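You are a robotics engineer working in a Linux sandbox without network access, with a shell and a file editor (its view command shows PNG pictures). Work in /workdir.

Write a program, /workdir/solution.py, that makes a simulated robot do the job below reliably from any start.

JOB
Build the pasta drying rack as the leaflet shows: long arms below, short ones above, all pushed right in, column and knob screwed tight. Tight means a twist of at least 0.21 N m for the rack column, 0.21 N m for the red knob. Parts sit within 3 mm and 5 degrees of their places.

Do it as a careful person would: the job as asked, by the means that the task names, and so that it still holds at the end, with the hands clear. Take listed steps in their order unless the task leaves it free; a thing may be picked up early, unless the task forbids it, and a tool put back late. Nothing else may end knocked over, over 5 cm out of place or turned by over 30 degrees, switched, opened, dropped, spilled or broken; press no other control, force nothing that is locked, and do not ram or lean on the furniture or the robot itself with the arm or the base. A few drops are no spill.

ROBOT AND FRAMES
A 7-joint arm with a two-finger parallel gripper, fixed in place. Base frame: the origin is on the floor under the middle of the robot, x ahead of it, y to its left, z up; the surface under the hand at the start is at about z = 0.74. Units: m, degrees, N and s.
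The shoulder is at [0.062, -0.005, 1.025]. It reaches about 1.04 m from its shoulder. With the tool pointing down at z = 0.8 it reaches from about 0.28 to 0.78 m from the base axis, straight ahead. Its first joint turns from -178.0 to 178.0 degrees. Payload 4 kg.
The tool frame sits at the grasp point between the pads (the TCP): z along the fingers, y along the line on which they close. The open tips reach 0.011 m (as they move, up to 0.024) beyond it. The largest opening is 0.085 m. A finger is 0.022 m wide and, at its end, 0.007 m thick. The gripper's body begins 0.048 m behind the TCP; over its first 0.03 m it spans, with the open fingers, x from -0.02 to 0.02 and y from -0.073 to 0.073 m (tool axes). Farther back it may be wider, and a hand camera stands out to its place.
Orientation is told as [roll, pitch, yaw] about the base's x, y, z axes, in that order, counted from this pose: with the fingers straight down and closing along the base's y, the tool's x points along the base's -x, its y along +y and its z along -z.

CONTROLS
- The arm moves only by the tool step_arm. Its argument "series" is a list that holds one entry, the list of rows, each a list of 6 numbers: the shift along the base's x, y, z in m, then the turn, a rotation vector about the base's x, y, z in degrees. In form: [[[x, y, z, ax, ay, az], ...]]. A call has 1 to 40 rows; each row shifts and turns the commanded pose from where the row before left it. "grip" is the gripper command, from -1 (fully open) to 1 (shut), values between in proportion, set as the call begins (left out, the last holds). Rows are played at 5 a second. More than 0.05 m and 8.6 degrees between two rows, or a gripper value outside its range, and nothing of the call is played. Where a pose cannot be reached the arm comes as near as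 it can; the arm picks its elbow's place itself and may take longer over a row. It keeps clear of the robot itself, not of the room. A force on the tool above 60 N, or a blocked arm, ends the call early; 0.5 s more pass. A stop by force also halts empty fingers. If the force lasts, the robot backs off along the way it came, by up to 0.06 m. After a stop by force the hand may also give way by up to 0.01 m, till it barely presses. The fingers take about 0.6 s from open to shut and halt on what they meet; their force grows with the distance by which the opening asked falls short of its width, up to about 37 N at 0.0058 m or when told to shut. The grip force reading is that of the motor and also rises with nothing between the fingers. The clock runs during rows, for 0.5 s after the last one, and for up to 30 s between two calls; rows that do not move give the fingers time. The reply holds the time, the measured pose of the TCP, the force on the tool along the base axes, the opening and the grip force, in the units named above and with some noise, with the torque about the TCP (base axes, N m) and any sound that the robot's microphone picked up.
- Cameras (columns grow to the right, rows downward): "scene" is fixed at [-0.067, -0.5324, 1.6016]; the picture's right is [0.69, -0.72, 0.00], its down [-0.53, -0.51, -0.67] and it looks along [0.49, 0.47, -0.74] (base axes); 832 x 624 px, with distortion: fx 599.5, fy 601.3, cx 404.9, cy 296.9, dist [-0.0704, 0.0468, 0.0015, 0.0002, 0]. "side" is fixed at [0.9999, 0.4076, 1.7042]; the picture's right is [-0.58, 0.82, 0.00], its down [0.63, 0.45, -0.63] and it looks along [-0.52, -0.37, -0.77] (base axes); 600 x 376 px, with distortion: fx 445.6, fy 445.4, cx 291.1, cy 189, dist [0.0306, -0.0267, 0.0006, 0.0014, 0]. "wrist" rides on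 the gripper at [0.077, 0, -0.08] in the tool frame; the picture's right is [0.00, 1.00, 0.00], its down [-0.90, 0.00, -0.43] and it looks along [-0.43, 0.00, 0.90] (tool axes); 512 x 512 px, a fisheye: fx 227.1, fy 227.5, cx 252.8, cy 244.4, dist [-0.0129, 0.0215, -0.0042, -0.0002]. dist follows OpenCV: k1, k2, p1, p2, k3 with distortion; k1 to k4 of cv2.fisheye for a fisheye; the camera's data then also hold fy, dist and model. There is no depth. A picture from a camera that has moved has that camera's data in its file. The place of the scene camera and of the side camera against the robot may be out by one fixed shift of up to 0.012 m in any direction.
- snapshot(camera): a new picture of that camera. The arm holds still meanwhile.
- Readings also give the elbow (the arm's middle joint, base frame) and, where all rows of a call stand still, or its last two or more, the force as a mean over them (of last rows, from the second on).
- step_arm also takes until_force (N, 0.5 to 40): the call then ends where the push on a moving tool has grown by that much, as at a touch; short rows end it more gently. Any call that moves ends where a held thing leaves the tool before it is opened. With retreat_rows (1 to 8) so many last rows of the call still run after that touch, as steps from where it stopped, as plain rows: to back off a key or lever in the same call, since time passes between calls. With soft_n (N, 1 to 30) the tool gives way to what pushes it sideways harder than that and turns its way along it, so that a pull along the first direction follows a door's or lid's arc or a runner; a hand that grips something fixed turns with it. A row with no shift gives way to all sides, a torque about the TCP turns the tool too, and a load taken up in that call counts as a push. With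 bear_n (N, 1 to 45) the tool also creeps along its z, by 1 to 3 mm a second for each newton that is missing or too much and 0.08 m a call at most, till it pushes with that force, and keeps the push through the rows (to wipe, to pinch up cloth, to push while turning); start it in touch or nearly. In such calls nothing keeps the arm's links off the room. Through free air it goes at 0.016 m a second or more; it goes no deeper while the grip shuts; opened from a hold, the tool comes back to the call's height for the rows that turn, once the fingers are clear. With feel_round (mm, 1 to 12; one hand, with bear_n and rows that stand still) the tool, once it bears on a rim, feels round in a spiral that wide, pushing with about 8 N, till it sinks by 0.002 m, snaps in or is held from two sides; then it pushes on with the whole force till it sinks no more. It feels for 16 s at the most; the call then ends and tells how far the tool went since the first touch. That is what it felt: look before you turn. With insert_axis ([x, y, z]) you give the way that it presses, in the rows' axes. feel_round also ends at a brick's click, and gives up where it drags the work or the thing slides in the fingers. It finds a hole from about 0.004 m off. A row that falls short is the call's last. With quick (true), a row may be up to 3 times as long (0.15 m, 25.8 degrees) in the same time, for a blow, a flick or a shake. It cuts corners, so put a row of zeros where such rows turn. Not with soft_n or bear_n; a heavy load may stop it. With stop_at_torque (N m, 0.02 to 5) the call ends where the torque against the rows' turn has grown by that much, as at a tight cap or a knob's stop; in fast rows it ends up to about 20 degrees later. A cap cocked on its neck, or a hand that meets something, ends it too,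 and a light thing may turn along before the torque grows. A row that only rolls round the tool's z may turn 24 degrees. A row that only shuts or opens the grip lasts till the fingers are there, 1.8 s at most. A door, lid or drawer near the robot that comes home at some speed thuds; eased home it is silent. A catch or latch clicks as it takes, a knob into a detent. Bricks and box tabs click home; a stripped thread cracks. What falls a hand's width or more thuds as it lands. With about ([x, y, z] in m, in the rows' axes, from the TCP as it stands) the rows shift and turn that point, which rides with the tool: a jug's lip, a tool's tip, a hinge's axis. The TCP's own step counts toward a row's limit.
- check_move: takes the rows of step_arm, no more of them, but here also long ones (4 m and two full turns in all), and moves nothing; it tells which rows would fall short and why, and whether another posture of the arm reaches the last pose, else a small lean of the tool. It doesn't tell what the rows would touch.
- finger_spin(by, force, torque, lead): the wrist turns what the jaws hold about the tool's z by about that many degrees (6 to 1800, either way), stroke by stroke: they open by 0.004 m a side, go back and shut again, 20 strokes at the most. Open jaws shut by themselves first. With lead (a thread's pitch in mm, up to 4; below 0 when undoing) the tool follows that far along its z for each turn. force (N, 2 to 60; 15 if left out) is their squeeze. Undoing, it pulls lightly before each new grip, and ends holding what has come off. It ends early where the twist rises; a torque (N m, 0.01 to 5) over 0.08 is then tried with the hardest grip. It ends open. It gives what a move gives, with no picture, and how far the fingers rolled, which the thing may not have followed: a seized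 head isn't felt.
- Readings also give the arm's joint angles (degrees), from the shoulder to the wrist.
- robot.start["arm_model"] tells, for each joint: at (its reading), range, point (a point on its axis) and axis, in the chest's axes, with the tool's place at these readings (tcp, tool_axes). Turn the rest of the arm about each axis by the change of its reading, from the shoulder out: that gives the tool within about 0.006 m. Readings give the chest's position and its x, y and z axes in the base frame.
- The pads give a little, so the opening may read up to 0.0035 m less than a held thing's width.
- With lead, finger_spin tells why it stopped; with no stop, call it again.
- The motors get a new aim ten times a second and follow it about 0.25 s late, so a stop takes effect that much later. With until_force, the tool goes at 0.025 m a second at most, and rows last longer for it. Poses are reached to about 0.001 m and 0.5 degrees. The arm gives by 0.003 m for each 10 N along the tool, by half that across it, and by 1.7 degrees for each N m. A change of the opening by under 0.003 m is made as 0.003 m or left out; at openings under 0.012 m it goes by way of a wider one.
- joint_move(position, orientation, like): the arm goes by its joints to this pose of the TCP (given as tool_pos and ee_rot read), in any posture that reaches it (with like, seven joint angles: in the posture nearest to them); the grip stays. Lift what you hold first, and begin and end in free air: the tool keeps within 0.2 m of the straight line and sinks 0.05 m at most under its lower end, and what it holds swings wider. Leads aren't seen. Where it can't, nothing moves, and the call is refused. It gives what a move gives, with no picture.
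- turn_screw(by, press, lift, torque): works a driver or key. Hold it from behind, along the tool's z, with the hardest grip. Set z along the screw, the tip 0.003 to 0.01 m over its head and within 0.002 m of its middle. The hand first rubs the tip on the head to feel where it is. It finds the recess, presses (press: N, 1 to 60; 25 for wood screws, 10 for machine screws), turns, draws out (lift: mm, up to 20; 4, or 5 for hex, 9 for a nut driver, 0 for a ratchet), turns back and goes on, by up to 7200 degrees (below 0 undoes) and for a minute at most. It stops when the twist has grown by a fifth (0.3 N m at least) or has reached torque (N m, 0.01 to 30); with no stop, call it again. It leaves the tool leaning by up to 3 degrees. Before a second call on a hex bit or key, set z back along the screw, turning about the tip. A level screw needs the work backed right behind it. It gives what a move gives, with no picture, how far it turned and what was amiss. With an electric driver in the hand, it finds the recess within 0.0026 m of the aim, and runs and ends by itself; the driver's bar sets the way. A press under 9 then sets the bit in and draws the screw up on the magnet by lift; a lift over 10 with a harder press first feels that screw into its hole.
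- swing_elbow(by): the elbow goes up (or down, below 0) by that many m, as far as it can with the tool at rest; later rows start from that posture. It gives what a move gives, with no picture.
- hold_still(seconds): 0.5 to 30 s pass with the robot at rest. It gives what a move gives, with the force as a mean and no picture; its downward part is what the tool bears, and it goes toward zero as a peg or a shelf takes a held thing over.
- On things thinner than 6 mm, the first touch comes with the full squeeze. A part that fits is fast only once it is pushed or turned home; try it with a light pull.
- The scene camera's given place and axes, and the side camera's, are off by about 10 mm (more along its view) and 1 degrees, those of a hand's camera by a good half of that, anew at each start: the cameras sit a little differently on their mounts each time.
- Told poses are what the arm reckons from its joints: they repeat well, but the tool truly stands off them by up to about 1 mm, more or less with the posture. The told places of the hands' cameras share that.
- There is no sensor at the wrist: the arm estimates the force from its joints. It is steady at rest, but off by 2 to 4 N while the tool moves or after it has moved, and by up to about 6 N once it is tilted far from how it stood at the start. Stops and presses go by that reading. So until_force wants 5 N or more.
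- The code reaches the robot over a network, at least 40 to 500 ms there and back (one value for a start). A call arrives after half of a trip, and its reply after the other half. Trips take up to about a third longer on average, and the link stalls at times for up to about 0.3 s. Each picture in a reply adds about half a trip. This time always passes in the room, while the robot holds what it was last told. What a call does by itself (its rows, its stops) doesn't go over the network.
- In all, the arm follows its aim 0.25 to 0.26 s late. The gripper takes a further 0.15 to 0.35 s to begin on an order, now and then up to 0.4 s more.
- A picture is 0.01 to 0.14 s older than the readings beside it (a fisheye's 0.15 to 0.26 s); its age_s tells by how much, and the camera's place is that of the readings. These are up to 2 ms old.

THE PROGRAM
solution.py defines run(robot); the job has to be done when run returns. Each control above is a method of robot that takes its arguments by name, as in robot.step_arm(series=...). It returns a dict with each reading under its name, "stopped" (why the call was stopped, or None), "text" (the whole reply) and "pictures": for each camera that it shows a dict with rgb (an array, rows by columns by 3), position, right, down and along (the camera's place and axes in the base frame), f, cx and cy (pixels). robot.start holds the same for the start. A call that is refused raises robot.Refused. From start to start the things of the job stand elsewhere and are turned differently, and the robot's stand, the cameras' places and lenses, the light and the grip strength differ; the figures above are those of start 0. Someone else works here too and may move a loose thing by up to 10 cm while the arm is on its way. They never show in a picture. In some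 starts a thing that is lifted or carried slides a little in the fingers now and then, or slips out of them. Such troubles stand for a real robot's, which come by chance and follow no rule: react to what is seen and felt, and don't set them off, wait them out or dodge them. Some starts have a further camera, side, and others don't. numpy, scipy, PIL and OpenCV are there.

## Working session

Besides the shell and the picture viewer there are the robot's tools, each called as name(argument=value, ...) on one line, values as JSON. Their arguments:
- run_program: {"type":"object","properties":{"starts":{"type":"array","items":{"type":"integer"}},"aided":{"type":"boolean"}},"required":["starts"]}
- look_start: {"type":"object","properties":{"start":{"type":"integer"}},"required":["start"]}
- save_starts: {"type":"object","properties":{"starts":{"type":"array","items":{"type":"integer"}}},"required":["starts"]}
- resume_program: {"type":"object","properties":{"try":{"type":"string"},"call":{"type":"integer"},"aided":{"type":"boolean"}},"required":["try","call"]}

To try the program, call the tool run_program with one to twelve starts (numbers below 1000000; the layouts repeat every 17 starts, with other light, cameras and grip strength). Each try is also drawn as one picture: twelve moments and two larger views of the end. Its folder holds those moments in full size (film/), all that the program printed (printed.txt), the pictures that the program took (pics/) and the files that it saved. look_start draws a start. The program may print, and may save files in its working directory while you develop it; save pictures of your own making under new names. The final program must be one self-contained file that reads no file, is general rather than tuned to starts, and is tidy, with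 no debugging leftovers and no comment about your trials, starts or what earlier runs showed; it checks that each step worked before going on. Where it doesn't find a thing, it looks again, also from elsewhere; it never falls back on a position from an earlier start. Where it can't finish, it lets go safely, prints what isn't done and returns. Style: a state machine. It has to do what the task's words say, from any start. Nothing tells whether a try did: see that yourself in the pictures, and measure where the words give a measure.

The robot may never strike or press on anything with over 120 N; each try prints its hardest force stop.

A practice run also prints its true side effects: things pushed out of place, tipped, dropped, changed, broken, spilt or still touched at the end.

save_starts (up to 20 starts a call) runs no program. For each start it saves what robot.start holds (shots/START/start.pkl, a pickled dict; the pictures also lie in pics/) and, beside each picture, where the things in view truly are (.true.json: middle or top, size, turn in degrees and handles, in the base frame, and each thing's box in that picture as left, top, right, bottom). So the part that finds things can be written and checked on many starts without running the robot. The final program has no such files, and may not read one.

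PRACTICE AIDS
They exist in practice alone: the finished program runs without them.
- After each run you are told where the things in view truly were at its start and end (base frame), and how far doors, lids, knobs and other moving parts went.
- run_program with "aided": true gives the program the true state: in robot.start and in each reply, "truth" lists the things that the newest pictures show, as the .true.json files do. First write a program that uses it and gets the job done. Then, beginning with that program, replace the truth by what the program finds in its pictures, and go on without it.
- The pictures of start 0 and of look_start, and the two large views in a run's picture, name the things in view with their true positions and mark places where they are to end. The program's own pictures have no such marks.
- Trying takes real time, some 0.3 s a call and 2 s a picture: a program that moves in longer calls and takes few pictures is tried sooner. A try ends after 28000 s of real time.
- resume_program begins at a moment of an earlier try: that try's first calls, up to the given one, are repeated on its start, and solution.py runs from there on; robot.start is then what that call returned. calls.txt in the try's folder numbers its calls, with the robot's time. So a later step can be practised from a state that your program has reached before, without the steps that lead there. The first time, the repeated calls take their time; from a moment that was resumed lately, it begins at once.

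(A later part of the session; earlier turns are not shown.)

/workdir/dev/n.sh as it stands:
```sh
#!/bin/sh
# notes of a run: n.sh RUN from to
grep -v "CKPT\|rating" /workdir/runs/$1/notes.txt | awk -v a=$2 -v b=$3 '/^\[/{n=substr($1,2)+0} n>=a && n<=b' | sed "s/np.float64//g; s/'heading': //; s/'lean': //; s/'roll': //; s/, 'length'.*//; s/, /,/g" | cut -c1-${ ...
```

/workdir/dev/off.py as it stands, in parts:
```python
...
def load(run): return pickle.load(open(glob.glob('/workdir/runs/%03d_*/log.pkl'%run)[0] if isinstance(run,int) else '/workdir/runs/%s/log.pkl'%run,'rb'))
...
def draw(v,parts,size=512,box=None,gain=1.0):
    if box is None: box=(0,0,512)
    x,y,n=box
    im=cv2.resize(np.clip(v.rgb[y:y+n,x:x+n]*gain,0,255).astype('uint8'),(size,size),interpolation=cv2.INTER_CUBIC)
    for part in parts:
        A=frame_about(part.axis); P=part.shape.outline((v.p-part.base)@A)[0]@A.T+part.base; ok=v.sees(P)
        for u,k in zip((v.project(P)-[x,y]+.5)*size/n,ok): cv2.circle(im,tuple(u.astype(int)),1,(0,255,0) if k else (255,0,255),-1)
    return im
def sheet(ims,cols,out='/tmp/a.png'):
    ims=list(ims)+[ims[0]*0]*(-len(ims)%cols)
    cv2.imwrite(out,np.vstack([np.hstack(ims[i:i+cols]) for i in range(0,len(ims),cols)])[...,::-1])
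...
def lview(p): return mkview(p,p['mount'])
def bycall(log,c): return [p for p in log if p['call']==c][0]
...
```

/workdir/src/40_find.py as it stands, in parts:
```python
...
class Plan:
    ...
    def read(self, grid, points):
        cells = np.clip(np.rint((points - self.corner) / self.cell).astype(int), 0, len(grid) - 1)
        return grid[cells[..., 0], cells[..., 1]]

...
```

run_program(starts=[65,51,52,53,54,55,56,57,58,59,61,62], aided=true)

```text
start 65: the program ran to its end; ended at 700 s after 299 calls; force stops 0; side effects: none; picture: runs/036_start65/film.png
truly, at the start (base frame, m): marble foot middle [0.4, 0.423, 0.768], turned 102.0 degrees; dark foot collar middle [0.639, 0.326, 0.749], turned 140.0 degrees; large hub middle [0.627, 0.045, 0.752], turned -31.0 degrees; long rack arm middle [0.148, 0.678, 0.758], turned -66.0 degrees; long rack arm middle [0.164, 0.643, 0.758], turned -66.0 degrees; long rack arm middle [0.179, 0.608, 0.758], turned -66.0 degrees; long rack arm middle [0.194, 0.573, 0.758], turned -66.0 degrees; long rack arm middle [0.209, 0.538, 0.758], turned -66.0 degrees; long rack arm middle [0.224, 0.504, 0.758], turned -66.0 degrees; spacer sleeve middle [0.737, -0.045, 0.758], turned 96.0 degrees; small hub middle [0.795, 0.16, 0.752], turned -98.0 degrees; short rack arm middle [0.513, 0.224, 0.758], turned -29.0 degrees; short rack arm middle [0.547, 0.205, 0.758], turned -29.0 degrees; short rack arm middle [0.58, 0.186, 0.758], turned -29.0 degrees; short rack arm middle [0.613, 0.168, 0.758], turned -29.0 degrees; rack column middle [0.846, 0.165, 0.754], turned 103.0 degrees
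truly, at the end (base frame, m): marble foot middle [0.4, 0.422, 0.768], turned 101.0 degrees; dark foot collar middle [0.399, 0.422, 0.776], turned 149.0 degrees; large hub middle [0.4, 0.422, 0.902], turned 32.0 degrees; long rack arm middle [0.16, 0.68, 0.758], turned -70.0 degrees; long rack arm middle [0.174, 0.645, 0.758], turned -70.0 degrees; long rack arm middle [0.187, 0.609, 0.758], turned -70.0 degrees; long rack arm middle [0.2, 0.573, 0.758], turned -69.0 degrees; long rack arm middle [0.195, 0.496, 0.759], turned 54.0 degrees; long rack arm middle [0.318, 0.374, 0.896], turned 116.0 degrees; spacer sleeve middle [0.737, -0.045, 0.758], turned 96.0 degrees; small hub middle [0.793, 0.153, 0.752], turned -95.0 degrees; short rack arm middle [0.514, 0.223, 0.758], turned -29.0 degrees; short rack arm middle [0.547, 0.205, 0.758], turned -29.0 degrees; short rack arm middle [0.58, 0.186, 0.758], turned -29.0 degrees; short rack arm middle [0.613, 0.167, 0.758], turned -29.0 degrees; rack column middle [0.4, 0.422, 0.885], turned -13.0 degrees
Trouble: the large hub slipped out of the fingers.
Trouble: the long arm slipped out of the fingers.
Trouble: the long arm does not lie in the fingers as it should.
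Trouble: the long arm slipped out of the fingers.
Trouble: no open socket is in sight.
Trouble: the arm finds no way to the pose.
Trouble: the arm finds no way to the pose.
Trouble: the arm finds no way to the pose.
Trouble: the arm finds no way to the pose.
Trouble: the arm finds no way to the pose.
Trouble: the arm finds no way to the pose.
Not done: fitting 5 x long arm, 1 x spacer sleeve, 1 x small hub, 4 x short arm, 1 x red knob; tightening the red knob.
t 700.3 calls 299

start 51: the program ran to its end; ended at 1327 s after 532 calls; force stops 0; side effects: none; picture: runs/036_start51/film.png
truly, at the start (base frame, m): marble foot middle [0.525, 0.046, 0.768], turned -83.0 degrees; dark foot collar middle [0.343, -0.043, 0.749], turned -147.0 degrees; large hub middle [0.314, -0.3, 0.752], turned 57.0 degrees; long rack arm middle [0.421, 0.435, 0.758], turned -88.0 degrees; long rack arm middle [0.423, 0.397, 0.758], turned -88.0 degrees; long rack arm middle [0.424, 0.359, 0.758], turned -88.0 degrees; long rack arm middle [0.426, 0.321, 0.758], turned -88.0 degrees; long rack arm middle [0.427, 0.283, 0.758], turned -88.0 degrees; long rack arm middle [0.429, 0.245, 0.758], turned -88.0 degrees; spacer sleeve middle [0.56, -0.481, 0.758], turned 68.0 degrees; small hub middle [0.478, -0.486, 0.752], turned 68.0 degrees; short rack arm middle [0.497, -0.22, 0.758], turned -117.0 degrees; short rack arm middle [0.48, -0.253, 0.758], turned -117.0 degrees; short rack arm middle [0.463, -0.287, 0.758], turned -117.0 degrees; short rack arm middle [0.445, -0.321, 0.758], turned -117.0 degrees; rack column middle [0.747, -0.383, 0.754], turned 150.0 degrees
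truly, at the end (base frame, m): marble foot middle [0.524, 0.046, 0.768], turned -84.0 degrees; dark foot collar middle [0.524, 0.047, 0.776], turned -115.0 degrees; large hub middle [0.524, 0.047, 0.902], turned 173.0 degrees; long rack arm middle [0.486, 0.134, 0.9], turned -156.0 degrees; long rack arm middle [0.58, 0.123, 0.9], turned 144.0 degrees; long rack arm middle [0.618, 0.033, 0.899], turned 81.0 degrees; long rack arm middle [0.562, -0.04, 0.899], turned 24.0 degrees; long rack arm middle [0.467, -0.029, 0.899], turned -36.0 degrees; long rack arm middle [0.43, 0.057, 0.899], turned -95.0 degrees; spacer sleeve middle [0.524, 0.047, 0.932], turned 100.0 degrees; small hub middle [0.524, 0.046, 0.962], turned -97.0 degrees; short rack arm middle [0.59, 0.039, 0.96], turned 83.0 degrees; short rack arm middle [0.526, -0.051, 0.746], turned 101.0 degrees; short rack arm middle [0.531, 0.112, 0.96], turned 173.0 degrees; short rack arm middle [0.458, 0.053, 0.961], turned -95.0 degrees; rack column middle [0.524, 0.046, 0.885], turned -99.0 degrees
Trouble: the collar slipped out of the fingers.
Trouble: the large hub slipped out of the fingers.
Trouble: the long arm slipped out of the fingers.
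Trouble: the short arm slipped out of the fingers.
Trouble: the fingers did not close on the short arm.
Trouble: the short arm slipped out of the fingers.
Trouble: the fingers did not close on the short arm.
Trouble: the fingers did not close on the short arm.
Trouble: the fingers did not close on the short arm.
Trouble: the fingers did not close on the short arm.
Trouble: the fingers did not close on the short arm.
Not done: fitting 1 x short arm, 1 x red knob; tightening the red knob.
t 1326.5 calls 532

start 52: the program ran to its end; ended at 1537 s after 620 calls; force stops 0; side effects: none; picture: runs/036_start52/film.png
truly, at the start (base frame, m): marble foot middle [0.492, 0.412, 0.768], turned -80.0 degrees; dark foot collar middle [0.7, 0.102, 0.749], turned 42.0 degrees; large hub middle [0.533, 0.011, 0.752], turned -18.0 degrees; long rack arm middle [0.2, 0.678, 0.758], turned -79.0 degrees; long rack arm middle [0.208, 0.641, 0.758], turned -79.0 degrees; long rack arm middle [0.215, 0.604, 0.758], turned -79.0 degrees; long rack arm middle [0.223, 0.566, 0.758], turned -79.0 degrees; long rack arm middle [0.23, 0.529, 0.758], turned -79.0 degrees; long rack arm middle [0.238, 0.492, 0.758], turned -79.0 degrees; spacer sleeve middle [0.855, 0.289, 0.758], turned -39.0 degrees; small hub middle [0.645, 0.041, 0.752], turned -172.0 degrees; short rack arm middle [0.551, 0.216, 0.758], turned -16.0 degrees; short rack arm middle [0.588, 0.206, 0.758], turned -16.0 degrees; short rack arm middle [0.624, 0.195, 0.758], turned -16.0 degrees; short rack arm middle [0.661, 0.185, 0.758], turned -16.0 degrees; rack column middle [0.895, 0.144, 0.754], turned 87.0 degrees
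truly, at the end (base frame, m): marble foot middle [0.492, 0.412, 0.768], turned -80.0 degrees; dark foot collar middle [0.492, 0.413, 0.776], turned 76.0 degrees; large hub middle [0.492, 0.412, 0.902], turned -64.0 degrees; long rack arm middle [0.398, 0.42, 0.9], turned -95.0 degrees; long rack arm middle [0.437, 0.336, 0.899], turned 139.0 degrees; long rack arm middle [0.532, 0.326, 0.9], turned 25.0 degrees; long rack arm middle [0.587, 0.405, 0.901], turned 85.0 degrees; long rack arm middle [0.547, 0.49, 0.899], turned 145.0 degrees; long rack arm middle [0.453, 0.499, 0.899], turned -156.0 degrees; spacer sleeve middle [0.492, 0.412, 0.932], turned -25.0 degrees; small hub middle [0.492, 0.412, 0.962], turned -93.0 degrees; short rack arm middle [0.498, 0.48, 0.959], turned 172.0 degrees; short rack arm middle [0.558, 0.409, 0.96], turned 87.0 degrees; short rack arm middle [0.487, 0.346, 0.96], turned -3.0 degrees; short rack arm middle [0.426, 0.415, 0.96], turned 83.0 degrees; rack column middle [0.492, 0.412, 0.885], turned -176.0 degrees
Trouble: the column slipped out of the fingers.
Trouble: the column slipped out of the fingers.
Trouble: the long arm slipped out of the fingers.
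Trouble: the long arm slipped out of the fingers.
Trouble: the spacer sleeve slipped out of the fingers.
Trouble: the short arm is not where it was seen.
Trouble: the short arm slipped out of the fingers.
Trouble: a move did not arrive: stopped in row 5: the held thing left the tool; the commanded pose is now the measured one.
Trouble: the fingers did not close on the short arm.
Trouble: the fingers did not close on the short arm.
Trouble: the fingers did not close on the short arm.
The rack is built.
t 1537.1 calls 620

start 53: the program ran to its end; ended at 978 s after 402 calls; force stops 0; side effects: none; picture: runs/036_start53/film.png
truly, at the start (base frame, m): marble foot middle [0.352, 0.279, 0.768], turned 44.0 degrees; dark foot collar middle [0.446, 0.428, 0.749], turned -55.0 degrees; large hub middle [0.534, 0.256, 0.752], turned 30.0 degrees; long rack arm middle [0.067, 0.606, 0.758], turned -40.0 degrees; long rack arm middle [0.097, 0.581, 0.758], turned -40.0 degrees; long rack arm middle [0.126, 0.557, 0.758], turned -40.0 degrees; long rack arm middle [0.155, 0.533, 0.758], turned -40.0 degrees; long rack arm middle [0.184, 0.508, 0.758], turned -40.0 degrees; long rack arm middle [0.213, 0.484, 0.758], turned -40.0 degrees; spacer sleeve middle [0.78, -0.035, 0.758], turned -63.0 degrees; small hub middle [0.607, -0.062, 0.752], turned 147.0 degrees; short rack arm middle [0.519, 0.116, 0.758], turned -33.0 degrees; short rack arm middle [0.551, 0.095, 0.758], turned -33.0 degrees; short rack arm middle [0.583, 0.074, 0.758], turned -33.0 degrees; short rack arm middle [0.614, 0.053, 0.758], turned -33.0 degrees; rack column middle [0.843, 0.142, 0.754], turned 80.0 degrees
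truly, at the end (base frame, m): marble foot middle [0.352, 0.279, 0.768], turned 44.0 degrees; dark foot collar middle [0.352, 0.279, 0.776], turned -51.0 degrees; large hub middle [0.352, 0.278, 0.902], turned -139.0 degrees; long rack arm middle [0.067, 0.604, 0.758], turned -40.0 degrees; long rack arm middle [0.096, 0.58, 0.758], turned -40.0 degrees; long rack arm middle [0.25, 0.549, 0.758], turned -91.0 degrees; long rack arm middle [0.263, 0.31, 0.899], turned -109.0 degrees; long rack arm middle [0.28, 0.218, 0.897], turned -52.0 degrees; long rack arm middle [0.442, 0.249, 0.903], turned 72.0 degrees; spacer sleeve middle [0.78, -0.035, 0.758], turned -63.0 degrees; small hub middle [0.607, -0.062, 0.752], turned 147.0 degrees; short rack arm middle [0.519, 0.116, 0.758], turned -33.0 degrees; short rack arm middle [0.551, 0.095, 0.758], turned -33.0 degrees; short rack arm middle [0.583, 0.074, 0.758], turned -33.0 degrees; short rack arm middle [0.614, 0.053, 0.758], turned -33.0 degrees; rack column middle [0.352, 0.279, 0.885], turned -17.0 degrees
Trouble: the large hub slipped out of the fingers.
Trouble: the long arm slipped out of the fingers.
Trouble: no open socket is in sight.
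Trouble: the long arm slipped out of the fingers.
Trouble: no open socket is in sight.
Trouble: it found no way there; nothing moved.
Trouble: it found no way there; nothing moved.
Trouble: it found no way there; nothing moved.
Trouble: it found no way there; nothing moved.
Trouble: it found no way there; nothing moved.
Trouble: it found no way there; nothing moved.
Not done: fitting 3 x long arm, 1 x spacer sleeve, 1 x small hub, 4 x short arm, 1 x red knob; tightening the red knob.
t 978.2 calls 402

start 54: the program ran to its end; ended at 1453 s after 529 calls; force stops 0; side effects: none; picture: runs/036_start54/film.png
truly, at the start (base frame, m): marble foot middle [0.397, 0.038, 0.768], turned -58.0 degrees; dark foot collar middle [0.596, -0.253, 0.749], turned -145.0 degrees; large hub middle [0.472, -0.208, 0.752], turned -26.0 degrees; long rack arm middle [0.316, 0.438, 0.758], turned -90.0 degrees; long rack arm middle [0.316, 0.4, 0.758], turned -90.0 degrees; long rack arm middle [0.316, 0.362, 0.758], turned -90.0 degrees; long rack arm middle [0.316, 0.324, 0.758], turned -90.0 degrees; long rack arm middle [0.316, 0.286, 0.758], turned -90.0 degrees; long rack arm middle [0.316, 0.248, 0.758], turned -90.0 degrees; spacer sleeve middle [0.359, -0.171, 0.758], turned -140.0 degrees; small hub middle [0.297, -0.434, 0.752], turned 3.0 degrees; short rack arm middle [0.293, -0.247, 0.758], turned -71.0 degrees; short rack arm middle [0.305, -0.283, 0.758], turned -71.0 degrees; short rack arm middle [0.317, -0.319, 0.758], turned -71.0 degrees; short rack arm middle [0.33, -0.355, 0.758], turned -71.0 degrees; rack column middle [0.626, -0.453, 0.754], turned -46.0 degrees
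truly, at the end (base frame, m): marble foot middle [0.396, 0.038, 0.768], turned -59.0 degrees; dark foot collar middle [0.396, 0.038, 0.776], turned -94.0 degrees; large hub middle [0.396, 0.038, 0.902], turned 97.0 degrees; long rack arm middle [0.387, 0.132, 0.9], turned -175.0 degrees; long rack arm middle [0.474, 0.094, 0.899], turned 123.0 degrees; long rack arm middle [0.483, -0.002, 0.899], turned 67.0 degrees; long rack arm middle [0.407, -0.056, 0.899], turned 7.0 degrees; long rack arm middle [0.321, -0.019, 0.9], turned -52.0 degrees; long rack arm middle [0.31, 0.078, 0.899], turned -114.0 degrees; spacer sleeve middle [0.396, 0.038, 0.932], turned -124.0 degrees; small hub middle [0.396, 0.038, 0.962], turned -27.0 degrees; short rack arm middle [0.338, 0.071, 0.96], turned -121.0 degrees; short rack arm middle [0.427, 0.096, 0.96], turned 152.0 degrees; short rack arm middle [0.454, 0.006, 0.96], turned 61.0 degrees; short rack arm middle [0.366, -0.022, 0.96], turned -27.0 degrees; rack column middle [0.396, 0.038, 0.885], turned 90.0 degrees
Trouble: the column slipped out of the fingers.
Trouble: the column slipped out of the fingers.
Trouble: the large hub slipped out of the fingers.
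Trouble: the long arm slipped out of the fingers.
Trouble: the long arm slipped out of the fingers.
Trouble: the long arm slipped out of the fingers.
The rack is built.
t 1452.6 calls 529

start 55: the program ran to its end; ended at 1272 s after 541 calls; force stops 0; side effects: pt low arm3 on the floor; picture: runs/036_start55/film.png
truly, at the start (base frame, m): marble foot middle [0.325, 0.34, 0.768], turned 35.0 degrees; dark foot collar middle [0.523, 0.303, 0.749], turned 49.0 degrees; large hub middle [0.717, -0.021, 0.752], turned -29.0 degrees; long rack arm middle [0.065, 0.612, 0.758], turned -44.0 degrees; long rack arm middle [0.093, 0.586, 0.758], turned -44.0 degrees; long rack arm middle [0.12, 0.56, 0.758], turned -44.0 degrees; long rack arm middle [0.148, 0.533, 0.758], turned -44.0 degrees; long rack arm middle [0.175, 0.507, 0.758], turned -44.0 degrees; long rack arm middle [0.202, 0.481, 0.758], turned -44.0 degrees; spacer sleeve middle [0.703, 0.093, 0.758], turned -31.0 degrees; small hub middle [0.471, 0.226, 0.752], turned 1.0 degrees; short rack arm middle [0.577, 0.102, 0.758], turned -68.0 degrees; short rack arm middle [0.591, 0.067, 0.758], turned -68.0 degrees; short rack arm middle [0.606, 0.032, 0.758], turned -68.0 degrees; short rack arm middle [0.62, -0.003, 0.758], turned -68.0 degrees; rack column middle [0.778, 0.133, 0.754], turned -62.0 degrees
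truly, at the end (base frame, m): marble foot middle [0.33, 0.337, 0.768], turned 35.0 degrees; dark foot collar middle [0.33, 0.337, 0.776], turned 70.0 degrees; large hub middle [0.33, 0.338, 0.902], turned 1.0 degrees; long rack arm middle [0.235, 0.335, 0.899], turned -84.0 degrees; long rack arm middle [0.286, 0.254, 0.899], turned -28.0 degrees; long rack arm middle [0.246, 0.074, 0.044], turned -100.0 degrees; long rack arm middle [0.425, 0.34, 0.901], turned 92.0 degrees; long rack arm middle [0.376, 0.421, 0.901], turned 152.0 degrees; long rack arm middle [0.279, 0.42, 0.9], turned -148.0 degrees; spacer sleeve middle [0.33, 0.337, 0.932], turned 42.0 degrees; small hub middle [0.329, 0.339, 0.985], turned 136.0 degrees; short rack arm middle [0.376, 0.385, 0.981], turned 133.0 degrees; short rack arm middle [0.281, 0.382, 0.966], turned 79.0 degrees; short rack arm middle [0.358, 0.243, 0.746], turned 113.0 degrees; short rack arm middle [0.283, 0.292, 0.987], turned -43.0 degrees; rack column middle [0.33, 0.337, 0.885], turned 127.0 degrees
Trouble: the long arm slipped out of the fingers.
Trouble: the fingers did not close on the long arm.
Trouble: the small hub slipped out of the fingers.
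Trouble: the short arm slipped out of the fingers.
Trouble: the short arm slipped out of the fingers.
Trouble: the fingers did not close on the short arm.
Trouble: the fingers did not close on the short arm.
Trouble: there is no clear way for the hand.
Trouble: there is no clear way for the hand.
Trouble: there is no clear way for the hand.
Trouble: the fingers did not close on the short arm.
Not done: fitting 1 x short arm, 1 x red knob; tightening the red knob.
t 1272.4 calls 541

start 56: the program ran to its end; ended at 1505 s after 506 calls; force stops 0; side effects: none; picture: runs/036_start56/film.png
truly, at the start (base frame, m): marble foot middle [0.512, 0.169, 0.768], turned -3.0 degrees; dark foot collar middle [0.376, 0.023, 0.749], turned 116.0 degrees; large hub middle [0.337, -0.378, 0.752], turned 115.0 degrees; long rack arm middle [0.466, 0.545, 0.758], turned -93.0 degrees; long rack arm middle [0.465, 0.507, 0.758], turned -93.0 degrees; long rack arm middle [0.463, 0.469, 0.758], turned -93.0 degrees; long rack arm middle [0.461, 0.431, 0.758], turned -93.0 degrees; long rack arm middle [0.459, 0.393, 0.758], turned -93.0 degrees; long rack arm middle [0.458, 0.355, 0.758], turned -93.0 degrees; spacer sleeve middle [0.625, -0.209, 0.758], turned -63.0 degrees; small hub middle [0.426, -0.307, 0.752], turned -72.0 degrees; short rack arm middle [0.528, -0.117, 0.758], turned -90.0 degrees; short rack arm middle [0.528, -0.155, 0.758], turned -90.0 degrees; short rack arm middle [0.528, -0.193, 0.758], turned -90.0 degrees; short rack arm middle [0.528, -0.231, 0.758], turned -90.0 degrees; rack column middle [0.578, -0.379, 0.754], turned 12.0 degrees
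truly, at the end (base frame, m): marble foot middle [0.48, 0.122, 0.768], turned -3.0 degrees; dark foot collar middle [0.48, 0.122, 0.776], turned -160.0 degrees; large hub middle [0.48, 0.122, 0.902], turned 144.0 degrees; long rack arm middle [0.491, 0.216, 0.9], turned 173.0 degrees; long rack arm middle [0.567, 0.159, 0.9], turned 113.0 degrees; long rack arm middle [0.556, 0.064, 0.899], turned 55.0 degrees; long rack arm middle [0.47, 0.028, 0.899], turned -6.0 degrees; long rack arm middle [0.394, 0.082, 0.899], turned -65.0 degrees; long rack arm middle [0.402, 0.176, 0.899], turned -124.0 degrees; spacer sleeve middle [0.48, 0.122, 0.932], turned -28.0 degrees; small hub middle [0.48, 0.122, 0.962], turned 111.0 degrees; short rack arm middle [0.541, 0.147, 0.96], turned 112.0 degrees; short rack arm middle [0.456, 0.184, 0.96], turned -159.0 degrees; short rack arm middle [0.417, 0.097, 0.961], turned -68.0 degrees; short rack arm middle [0.504, 0.061, 0.961], turned 22.0 degrees; rack column middle [0.48, 0.122, 0.885], turned -90.0 degrees
Trouble: the collar slipped out of the fingers.
Trouble: the large hub slipped out of the fingers.
Trouble: the long arm slipped out of the fingers.
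Trouble: the short arm slipped out of the fingers.
The rack is built.
t 1503.9 calls 506

start 57: the program ran to its end; ended at 1506 s after 592 calls; force stops 0; side effects: none; picture: runs/036_start57/film.png
truly, at the start (base frame, m): marble foot middle [0.358, 0.404, 0.768], turned -30.0 degrees; dark foot collar middle [0.701, 0.305, 0.749], turned -116.0 degrees; large hub middle [0.251, 0.274, 0.752], turned 94.0 degrees; long rack arm middle [0.169, 0.744, 0.758], turned -82.0 degrees; long rack arm middle [0.175, 0.706, 0.758], turned -82.0 degrees; long rack arm middle [0.18, 0.668, 0.758], turned -82.0 degrees; long rack arm middle [0.185, 0.631, 0.758], turned -82.0 degrees; long rack arm middle [0.191, 0.593, 0.758], turned -82.0 degrees; long rack arm middle [0.196, 0.556, 0.758], turned -82.0 degrees; spacer sleeve middle [0.569, 0.222, 0.758], turned -136.0 degrees; small hub middle [0.813, 0.272, 0.752], turned -139.0 degrees; short rack arm middle [0.429, 0.197, 0.758], turned -77.0 degrees; short rack arm middle [0.437, 0.16, 0.758], turned -77.0 degrees; short rack arm middle [0.446, 0.123, 0.758], turned -77.0 degrees; short rack arm middle [0.454, 0.086, 0.758], turned -77.0 degrees; rack column middle [0.659, 0.082, 0.754], turned -73.0 degrees
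truly, at the end (base frame, m): marble foot middle [0.358, 0.405, 0.768], turned -31.0 degrees; dark foot collar middle [0.358, 0.405, 0.776], turned -119.0 degrees; large hub middle [0.358, 0.405, 0.902], turned -125.0 degrees; long rack arm middle [0.397, 0.319, 0.901], turned 24.0 degrees; long rack arm middle [0.302, 0.329, 0.9], turned -37.0 degrees; long rack arm middle [0.452, 0.395, 0.899], turned 83.0 degrees; long rack arm middle [0.411, 0.483, 0.899], turned -33.0 degrees; long rack arm middle [0.317, 0.492, 0.899], turned -157.0 degrees; long rack arm middle [0.264, 0.416, 0.9], turned -97.0 degrees; spacer sleeve middle [0.358, 0.405, 0.932], turned -79.0 degrees; small hub middle [0.357, 0.405, 0.962], turned -5.0 degrees; short rack arm middle [0.424, 0.402, 0.96], turned 87.0 degrees; short rack arm middle [0.363, 0.471, 0.96], turned 175.0 degrees; short rack arm middle [0.291, 0.409, 0.96], turned -94.0 degrees; short rack arm middle [0.35, 0.339, 0.96], turned 173.0 degrees; rack column middle [0.358, 0.405, 0.885], turned 153.0 degrees
Trouble: the collar slipped out of the fingers.
Trouble: the large hub slipped out of the fingers.
Trouble: the long arm slipped out of the fingers.
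Trouble: the long arm slipped out of the fingers.
Trouble: the long arm has slid in the fingers.
Trouble: the long arm has slid in the fingers.
Trouble: the short arm slipped out of the fingers.
The rack is built.
t 1506.0 calls 592

start 58: the program ran to its end; ended at 1381 s after 530 calls; force stops 0; side effects: none; picture: runs/036_start58/film.png
truly, at the start (base frame, m): marble foot middle [0.487, 0.221, 0.768], turned -57.0 degrees; dark foot collar middle [0.55, -0.341, 0.749], turned 8.0 degrees; large hub middle [0.382, -0.068, 0.752], turned -141.0 degrees; long rack arm middle [0.45, 0.621, 0.758], turned -89.0 degrees; long rack arm middle [0.45, 0.583, 0.758], turned -89.0 degrees; long rack arm middle [0.451, 0.545, 0.758], turned -89.0 degrees; long rack arm middle [0.452, 0.507, 0.758], turned -89.0 degrees; long rack arm middle [0.452, 0.469, 0.758], turned -89.0 degrees; long rack arm middle [0.453, 0.431, 0.758], turned -89.0 degrees; spacer sleeve middle [0.659, -0.354, 0.758], turned -27.0 degrees; small hub middle [0.442, 0.046, 0.752], turned -43.0 degrees; short rack arm middle [0.498, -0.126, 0.758], turned -84.0 degrees; short rack arm middle [0.502, -0.164, 0.758], turned -84.0 degrees; short rack arm middle [0.506, -0.202, 0.758], turned -84.0 degrees; short rack arm middle [0.51, -0.24, 0.758], turned -84.0 degrees; rack column middle [0.623, -0.16, 0.754], turned -79.0 degrees
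truly, at the end (base frame, m): marble foot middle [0.487, 0.221, 0.768], turned -57.0 degrees; dark foot collar middle [0.487, 0.221, 0.776], turned 70.0 degrees; large hub middle [0.488, 0.221, 0.902], turned 104.0 degrees; long rack arm middle [0.465, 0.313, 0.9], turned -167.0 degrees; long rack arm middle [0.397, 0.246, 0.9], turned -106.0 degrees; long rack arm middle [0.421, 0.154, 0.9], turned -45.0 degrees; long rack arm middle [0.51, 0.129, 0.9], turned 13.0 degrees; long rack arm middle [0.579, 0.196, 0.899], turned 75.0 degrees; long rack arm middle [0.556, 0.286, 0.899], turned 133.0 degrees; spacer sleeve middle [0.488, 0.221, 0.932], turned 13.0 degrees; small hub middle [0.488, 0.221, 0.962], turned 73.0 degrees; short rack arm middle [0.551, 0.201, 0.961], turned 72.0 degrees; short rack arm middle [0.505, 0.286, 0.96], turned -15.0 degrees; short rack arm middle [0.422, 0.239, 0.96], turned 70.0 degrees; short rack arm middle [0.468, 0.158, 0.96], turned 164.0 degrees; rack column middle [0.487, 0.221, 0.885], turned 124.0 degrees
Trouble: the large hub slipped out of the fingers.
Trouble: the small hub slipped out of the fingers.
Trouble: the short arm slipped out of the fingers.
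Trouble: the short arm slipped out of the fingers.
Trouble: the fingers did not close on the short arm.
The rack is built.
t 1380.8 calls 530

start 59: the program ran to its end; ended at 1468 s after 539 calls; force stops 0; side effects: none; picture: runs/036_start59/film.png
truly, at the start (base frame, m): marble foot middle [0.27, 0.399, 0.768], turned -34.0 degrees; dark foot collar middle [0.327, 0.189, 0.749], turned 3.0 degrees; large hub middle [0.426, 0.247, 0.752], turned -135.0 degrees; long rack arm middle [0.108, 0.728, 0.758], turned -81.0 degrees; long rack arm middle [0.114, 0.69, 0.758], turned -81.0 degrees; long rack arm middle [0.12, 0.653, 0.758], turned -81.0 degrees; long rack arm middle [0.127, 0.615, 0.758], turned -81.0 degrees; long rack arm middle [0.133, 0.578, 0.758], turned -81.0 degrees; long rack arm middle [0.139, 0.54, 0.758], turned -81.0 degrees; spacer sleeve middle [0.735, 0.187, 0.758], turned -23.0 degrees; small hub middle [0.656, -0.053, 0.752], turned 60.0 degrees; short rack arm middle [0.547, 0.17, 0.758], turned -69.0 degrees; short rack arm middle [0.561, 0.134, 0.758], turned -69.0 degrees; short rack arm middle [0.574, 0.099, 0.758], turned -69.0 degrees; short rack arm middle [0.588, 0.063, 0.758], turned -69.0 degrees; rack column middle [0.784, 0.08, 0.754], turned -165.0 degrees
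truly, at the end (base frame, m): marble foot middle [0.27, 0.398, 0.768], turned -35.0 degrees; dark foot collar middle [0.27, 0.398, 0.776], turned 43.0 degrees; large hub middle [0.271, 0.398, 0.902], turned -168.0 degrees; long rack arm middle [0.207, 0.468, 0.901], turned -138.0 degrees; long rack arm middle [0.178, 0.38, 0.9], turned -79.0 degrees; long rack arm middle [0.239, 0.309, 0.9], turned -20.0 degrees; long rack arm middle [0.334, 0.328, 0.899], turned 42.0 degrees; long rack arm middle [0.364, 0.416, 0.899], turned 100.0 degrees; long rack arm middle [0.302, 0.488, 0.899], turned 160.0 degrees; spacer sleeve middle [0.27, 0.398, 0.932], turned -2.0 degrees; small hub middle [0.27, 0.399, 0.962], turned 104.0 degrees; short rack arm middle [0.205, 0.384, 0.96], turned -78.0 degrees; short rack arm middle [0.256, 0.463, 0.96], turned -162.0 degrees; short rack arm middle [0.335, 0.416, 0.96], turned 104.0 degrees; short rack arm middle [0.285, 0.334, 0.96], turned 12.0 degrees; rack column middle [0.27, 0.398, 0.885], turned 142.0 degrees
Trouble: the large hub slipped out of the fingers.
Trouble: the small hub slipped out of the fingers.
Trouble: the short arm slipped out of the fingers.
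Trouble: the short arm slipped out of the fingers.
The rack is built.
t 1467.8 calls 539

start 61: the program ran to its end; ended at 1351 s after 514 calls; force stops 0; side effects: none; picture: runs/036_start61/film.png
truly, at the start (base frame, m): marble foot middle [0.456, 0.127, 0.768], turned 84.0 degrees; dark foot collar middle [0.361, -0.434, 0.749], turned 56.0 degrees; large hub middle [0.347, -0.235, 0.752], turned -134.0 degrees; long rack arm middle [0.405, 0.502, 0.758], turned -90.0 degrees; long rack arm middle [0.405, 0.464, 0.758], turned -90.0 degrees; long rack arm middle [0.404, 0.426, 0.758], turned -90.0 degrees; long rack arm middle [0.404, 0.388, 0.758], turned -90.0 degrees; long rack arm middle [0.404, 0.35, 0.758], turned -90.0 degrees; long rack arm middle [0.404, 0.312, 0.758], turned -90.0 degrees; spacer sleeve middle [0.509, -0.453, 0.758], turned 154.0 degrees; small hub middle [0.475, -0.097, 0.752], turned 33.0 degrees; short rack arm middle [0.465, -0.193, 0.758], turned -90.0 degrees; short rack arm middle [0.465, -0.231, 0.758], turned -90.0 degrees; short rack arm middle [0.465, -0.269, 0.758], turned -90.0 degrees; short rack arm middle [0.465, -0.307, 0.758], turned -90.0 degrees; rack column middle [0.487, -0.365, 0.754], turned 174.0 degrees
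truly, at the end (base frame, m): marble foot middle [0.456, 0.127, 0.768], turned 83.0 degrees; dark foot collar middle [0.455, 0.127, 0.776], turned 121.0 degrees; large hub middle [0.456, 0.127, 0.902], turned 75.0 degrees; long rack arm middle [0.391, 0.195, 0.9], turned -137.0 degrees; long rack arm middle [0.482, 0.218, 0.899], turned -16.0 degrees; long rack arm middle [0.548, 0.15, 0.899], turned 106.0 degrees; long rack arm middle [0.523, 0.06, 0.9], turned 45.0 degrees; long rack arm middle [0.43, 0.036, 0.899], turned -16.0 degrees; long rack arm middle [0.364, 0.104, 0.901], turned -76.0 degrees; spacer sleeve middle [0.456, 0.127, 0.932], turned -126.0 degrees; small hub middle [0.456, 0.127, 0.962], turned 107.0 degrees; short rack arm middle [0.52, 0.145, 0.96], turned 100.0 degrees; short rack arm middle [0.437, 0.191, 0.961], turned -164.0 degrees; short rack arm middle [0.392, 0.11, 0.96], turned -76.0 degrees; short rack arm middle [0.477, 0.064, 0.96], turned 18.0 degrees; rack column middle [0.456, 0.127, 0.885], turned 84.0 degrees
Trouble: the large hub slipped out of the fingers.
Trouble: the long arm slipped out of the fingers.
Trouble: no open socket is in sight.
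Trouble: the long arm slipped out of the fingers.
Trouble: the spacer sleeve is not where it was seen.
Trouble: the short arm slipped out of the fingers.
The rack is built.
t 1350.4 calls 514

start 62: the program ran to its end; ended at 1048 s after 426 calls; force stops 0; side effects: none; picture: runs/036_start62/film.png
truly, at the start (base frame, m): marble foot middle [0.412, 0.378, 0.768], turned -64.0 degrees; dark foot collar middle [0.282, 0.245, 0.749], turned 159.0 degrees; large hub middle [0.656, 0.123, 0.752], turned 164.0 degrees; long rack arm middle [0.036, 0.605, 0.758], turned -35.0 degrees; long rack arm middle [0.068, 0.584, 0.758], turned -35.0 degrees; long rack arm middle [0.099, 0.562, 0.758], turned -35.0 degrees; long rack arm middle [0.13, 0.54, 0.758], turned -35.0 degrees; long rack arm middle [0.161, 0.519, 0.758], turned -35.0 degrees; long rack arm middle [0.192, 0.497, 0.758], turned -35.0 degrees; spacer sleeve middle [0.494, 0.177, 0.758], turned -97.0 degrees; small hub middle [0.331, 0.177, 0.752], turned -110.0 degrees; short rack arm middle [0.526, 0.088, 0.758], turned -49.0 degrees; short rack arm middle [0.551, 0.06, 0.758], turned -49.0 degrees; short rack arm middle [0.575, 0.031, 0.758], turned -49.0 degrees; short rack arm middle [0.6, 0.002, 0.758], turned -49.0 degrees; rack column middle [0.843, 0.161, 0.754], turned 84.0 degrees
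truly, at the end (base frame, m): marble foot middle [0.412, 0.378, 0.768], turned -64.0 degrees; dark foot collar middle [0.412, 0.378, 0.776], turned 174.0 degrees; large hub middle [0.412, 0.378, 0.903], turned 81.0 degrees; long rack arm middle [0.036, 0.605, 0.758], turned -35.0 degrees; long rack arm middle [0.067, 0.583, 0.758], turned -35.0 degrees; long rack arm middle [0.222, 0.479, 0.752], turned 87.0 degrees; long rack arm middle [0.324, 0.345, 0.898], turned -69.0 degrees; long rack arm middle [0.397, 0.285, 0.898], turned 170.0 degrees; long rack arm middle [0.486, 0.319, 0.9], turned 52.0 degrees; spacer sleeve middle [0.494, 0.177, 0.758], turned -97.0 degrees; small hub middle [0.331, 0.177, 0.752], turned -110.0 degrees; short rack arm middle [0.526, 0.088, 0.758], turned -49.0 degrees; short rack arm middle [0.551, 0.06, 0.758], turned -49.0 degrees; short rack arm middle [0.575, 0.031, 0.758], turned -49.0 degrees; short rack arm middle [0.6, 0.002, 0.758], turned -49.0 degrees; rack column middle [0.412, 0.378, 0.885], turned -31.0 degrees
Trouble: the large hub did not stay in its place.
Trouble: it found no way there; nothing moved.
Trouble: the long arm has slid in the fingers.
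Trouble: the long arm slipped out of the fingers.
Trouble: the long arm slipped out of the fingers.
Trouble: the long arm slipped out of the fingers.
Trouble: no open socket is in sight.
Trouble: the arm finds no way to the pose.
Trouble: the arm finds no way to the pose.
Trouble: the arm finds no way to the pose.
Trouble: the arm finds no way to the pose.
Trouble: the arm finds no way to the pose.
Trouble: the arm finds no way to the pose.
Not done: fitting 3 x long arm, 1 x spacer sleeve, 1 x small hub, 4 x short arm, 1 x red knob; tightening the red knob.
t 1048.2 calls 426
```

```bash
cd /workdir; sh dev/n.sh 036_start65 125 299 190 | grep -v " foot \[" | head -70
```

```text
[125]  study large hub [484.7,273.4,751.7] [ 0.014 -0.003  1.   ] 0.86 0.34 err ([0.3,-0.4,0.3],0)
[125] take large hub [484.7,273.4,751.7] {130,40,0.0
[129]  seen [0.4,-0.0,0.0] 0.86 0.33
[132]  gripped 0.058 [0.5,0.4,0.2] [-0.93  0.    1.34]
[135]  in hand [0.3,0.5,-0.2] [0.3,0.5,-0.1] 0.1 0.59 0.6 err ([-0.5,0.2,0.1],2) ([-1.0,-0.1,-0.2],2)
[141]  lowered [-0.1,-0.9,217.4] [-1.  -1.2  0.9]
[142]  felt [-0.3,-0.4,149.9] [-1.24 -1.31  5.53]
[145]  seated [0.2,0.4,-0.3] [ 0.002 -0.003  1.   ] 0.73 err ([-0.1,0.5,0.3],0)
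[145] take long arm [224.4,503.8,758.0] {0,20,0
[148]  seen [0.3,-0.5,0.0] 0.87 0.88
[151]  gripped 0.012 [-0.2,0.3,0.4] [ 0.41 -1.86  2.85]
[153] INJECT drop of long arm at [0.2175,0.5384,0.8535] [5.1,30.9,177.9]
[155] TROUBLE the long arm slipped out of the fingers
[163]  study long arm [263.7,457.2,746.0] [ 0.9    0.436 -0.004] 0.8 1.12 err ([-0.7,0.1,0.0],0,-1.6)
[163] take long arm [263.7,457.2,746.0] {0,0,0
[166]  seen [-0.0,0.1,0.0] 0.93 1.13
[169]  gripped 0.012 [0.1,0.5,0.0] [-0.45 -1.24  0.81]
[173]  far 8.4 0.89 -1.6
[175]  in hand [-0.4,0.1,-11.7] [-1.4,-0.1,7.3] 6.6 0.37 0.49 err ([-1.9,-0.4,-13.7],-20,-43.0) ([0.8,-0.4,-15.9],-20,-35.8)
[175] TROUBLE the long arm does not lie in the fingers as it should
[179] take long arm [263.5,457.5,746.0] {0,0,0
[182]  seen [-0.1,-0.7,0.0] 0.94 1.04
[185]  gripped 0.012 [-0.1,0.0,0.0] [-0.61 -0.04  1.23]
[189]  far 8.4 0.89 -1.6
[191]  in hand [-0.1,0.0,-1.3] [-0.2,0.0,1.1] 0.8 0.93 0.93 err ([-0.1,-0.2,-0.0],-1,-4.5) ([0.1,-0.1,-0.1],-1,-3.4)
[191]  hub [0.5,-0.4,0.0] [0.3 0.2] 0.63 az err -0.6 err ([-0.5,0.9,-0.0],0)
[195]  in 16.7 -3.0 True
[196]  swung 50.7 None
[197]  in 16.8 -1.3 True
[201]  arm out by 0.4 droop -7.9 turn 0.6 0.91 err ([1.1,0.4,-6.0],-4,-14.0)
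[201] take long arm [209.2,538.0,758.0] {0,20,0
[204]  seen [0.5,0.6,0.0] 0.94 0.9
[207]  gripped 0.012 [0.3,0.4,-0.6] [-0.48 -2.25  1.89]
[209] INJECT drop of long arm at [0.2017,0.5497,0.8747] [4.3,35.4,166.5]
[211] TROUBLE the long arm slipped out of the fingers
[218]  study long arm [196.2,492.2,758.7] [-0.808  0.565  0.167] 0.82 0.73 err ([1.5,0.0,0.3],-9,-27.5)
[218] take long arm [196.2,492.2,758.7] {180,0,0
[221]  seen [-0.2,0.7,-0.0] 0.92 0.77
[225]  gripped 0.012 [-0.1,0.7,0.3] [ 0.09 -0.45  1.55]
[228]  far 0.0 0.14 -2.0
[228] TROUBLE no open socket is in sight
[230]    fell short 0 [  86.7   81.6   29.     7.2    7.1  117.2 -120.9]
[232]    fell short 1 [  86.3   82.1   28.9    6.     7.   118.1 -121.1]
[235]    fell short 3 [  86.3   80.5   28.3   10.1    6.2  116.3 -123. ]
[235] TROUBLE the arm finds no way to the pose
[239] take long arm [196.1,493.1,758.7] {0,20,0
[242]  seen [0.1,-0.8,-0.0] 0.92 1.13
[245]  gripped 0.012 [-0.1,0.9,1.7] [ 0.01 -2.02  3.33]
[248]    fell short 0 [  87.    79.9   28.9    6.8    5.8  118.6 -122.9]
[250]    fell short 1 [  85.1   80.3    6.8    8.6   26.4  117.4 -125.2]
[253]    fell short 3 [  84.7   81.1   10.     8.4   23.4  117.5 -124.6]
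[253] TROUBLE the arm finds no way to the pose
[255]    fell short 0 [  84.7   81.1   10.     8.4   23.4  117.5 -124.6]
[257]    fell short 1 [  84.6   81.9   10.2    6.5   23.4  118.4 -124.2]
[260]    fell short 3 [  86.2   81.3   33.3    8.4    1.4  117.5 -122.4]
[260] TROUBLE the arm finds no way to the pose
[262]    fell short 0 [  84.9   81.2   13.7    8.1   19.9  117.6 -124.2]
[264]    fell short 1 [  84.9   81.2   13.7    8.1   19.9  117.6 -124.2]
[267]    fell short 3 [  85.8   80.4   22.4   10.2   11.6  116.4 -123.7]
[267] TROUBLE the arm finds no way to the pose
[271] take long arm [196.5,492.8,758.7] {0,20,0
[274]  seen [0.3,0.7,-0.0] 0.93 0.84
[277]  gripped 0.012 [0.2,0.7,1.0] [-1.2  -0.87  2.49]
[280]    fell short 0 [  86.3   79.3   12.1    8.4   21.9  117.6 -124.4]
[282]    fell short 1 [  85.3   80.3    7.7    8.6   25.8  117.4 -125.2]
[285]    fell short 3 [  84.6   81.1    7.7    8.5   25.7  117.5 -124.9]
[285] TROUBLE the arm finds no way to the pose
[287]    fell short 0 [  84.6   81.1    7.7    8.5   25.7  117.5 -124.9]
[289]    fell short 1 [  84.6   81.1    7.7    8.5   25.7  117.5 -124.9]
[292]    fell short 3 [  84.9   81.1   12.5    8.2   21.1  117.6 -124.4]
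```

```bash
cd /workdir; grep -n -B1 "no open socket" runs/036*/notes.txt | cut -c1-140; cat > /tmp/x21.py <<'EOF'
exec(open('/workdir/dev/off.py').read())
import re
ims=[]
for run in ('036_start65','036_start53','036_start62','036_start61'):
    log=load(run)
    for c in re.findall(r'\[(\d+)\] TROUBLE no open',open('/workdir/runs/%s/notes.txt'%run).read()):
        p=bycall(log,int(c)); v=lview(p); ims.append(draw(v,[],400))
sheet(ims,3)
EOF
python3 /tmp/x21.py
```

```text
runs/036_start53/notes.txt-106-[238]  far 0.8 0.18 -0.2
runs/036_start53/notes.txt:107:[238] TROUBLE no open socket is in sight
--
runs/036_start53/notes.txt-156-[337]  far 0.0 0.07 -1.0
runs/036_start53/notes.txt:157:[337] TROUBLE no open socket is in sight
--
runs/036_start61/notes.txt-136-[248]  far 8.4 0.11 10.4
runs/036_start61/notes.txt:137:[248] TROUBLE no open socket is in sight
--
runs/036_start62/notes.txt-196-[348]  far 0.0 0.13 -1.0
runs/036_start62/notes.txt:197:[348] TROUBLE no open socket is in sight
--
runs/036_start65/notes.txt-122-[228]  far 0.0 0.14 -2.0
runs/036_start65/notes.txt:123:[228] TROUBLE no open socket is in sight
```

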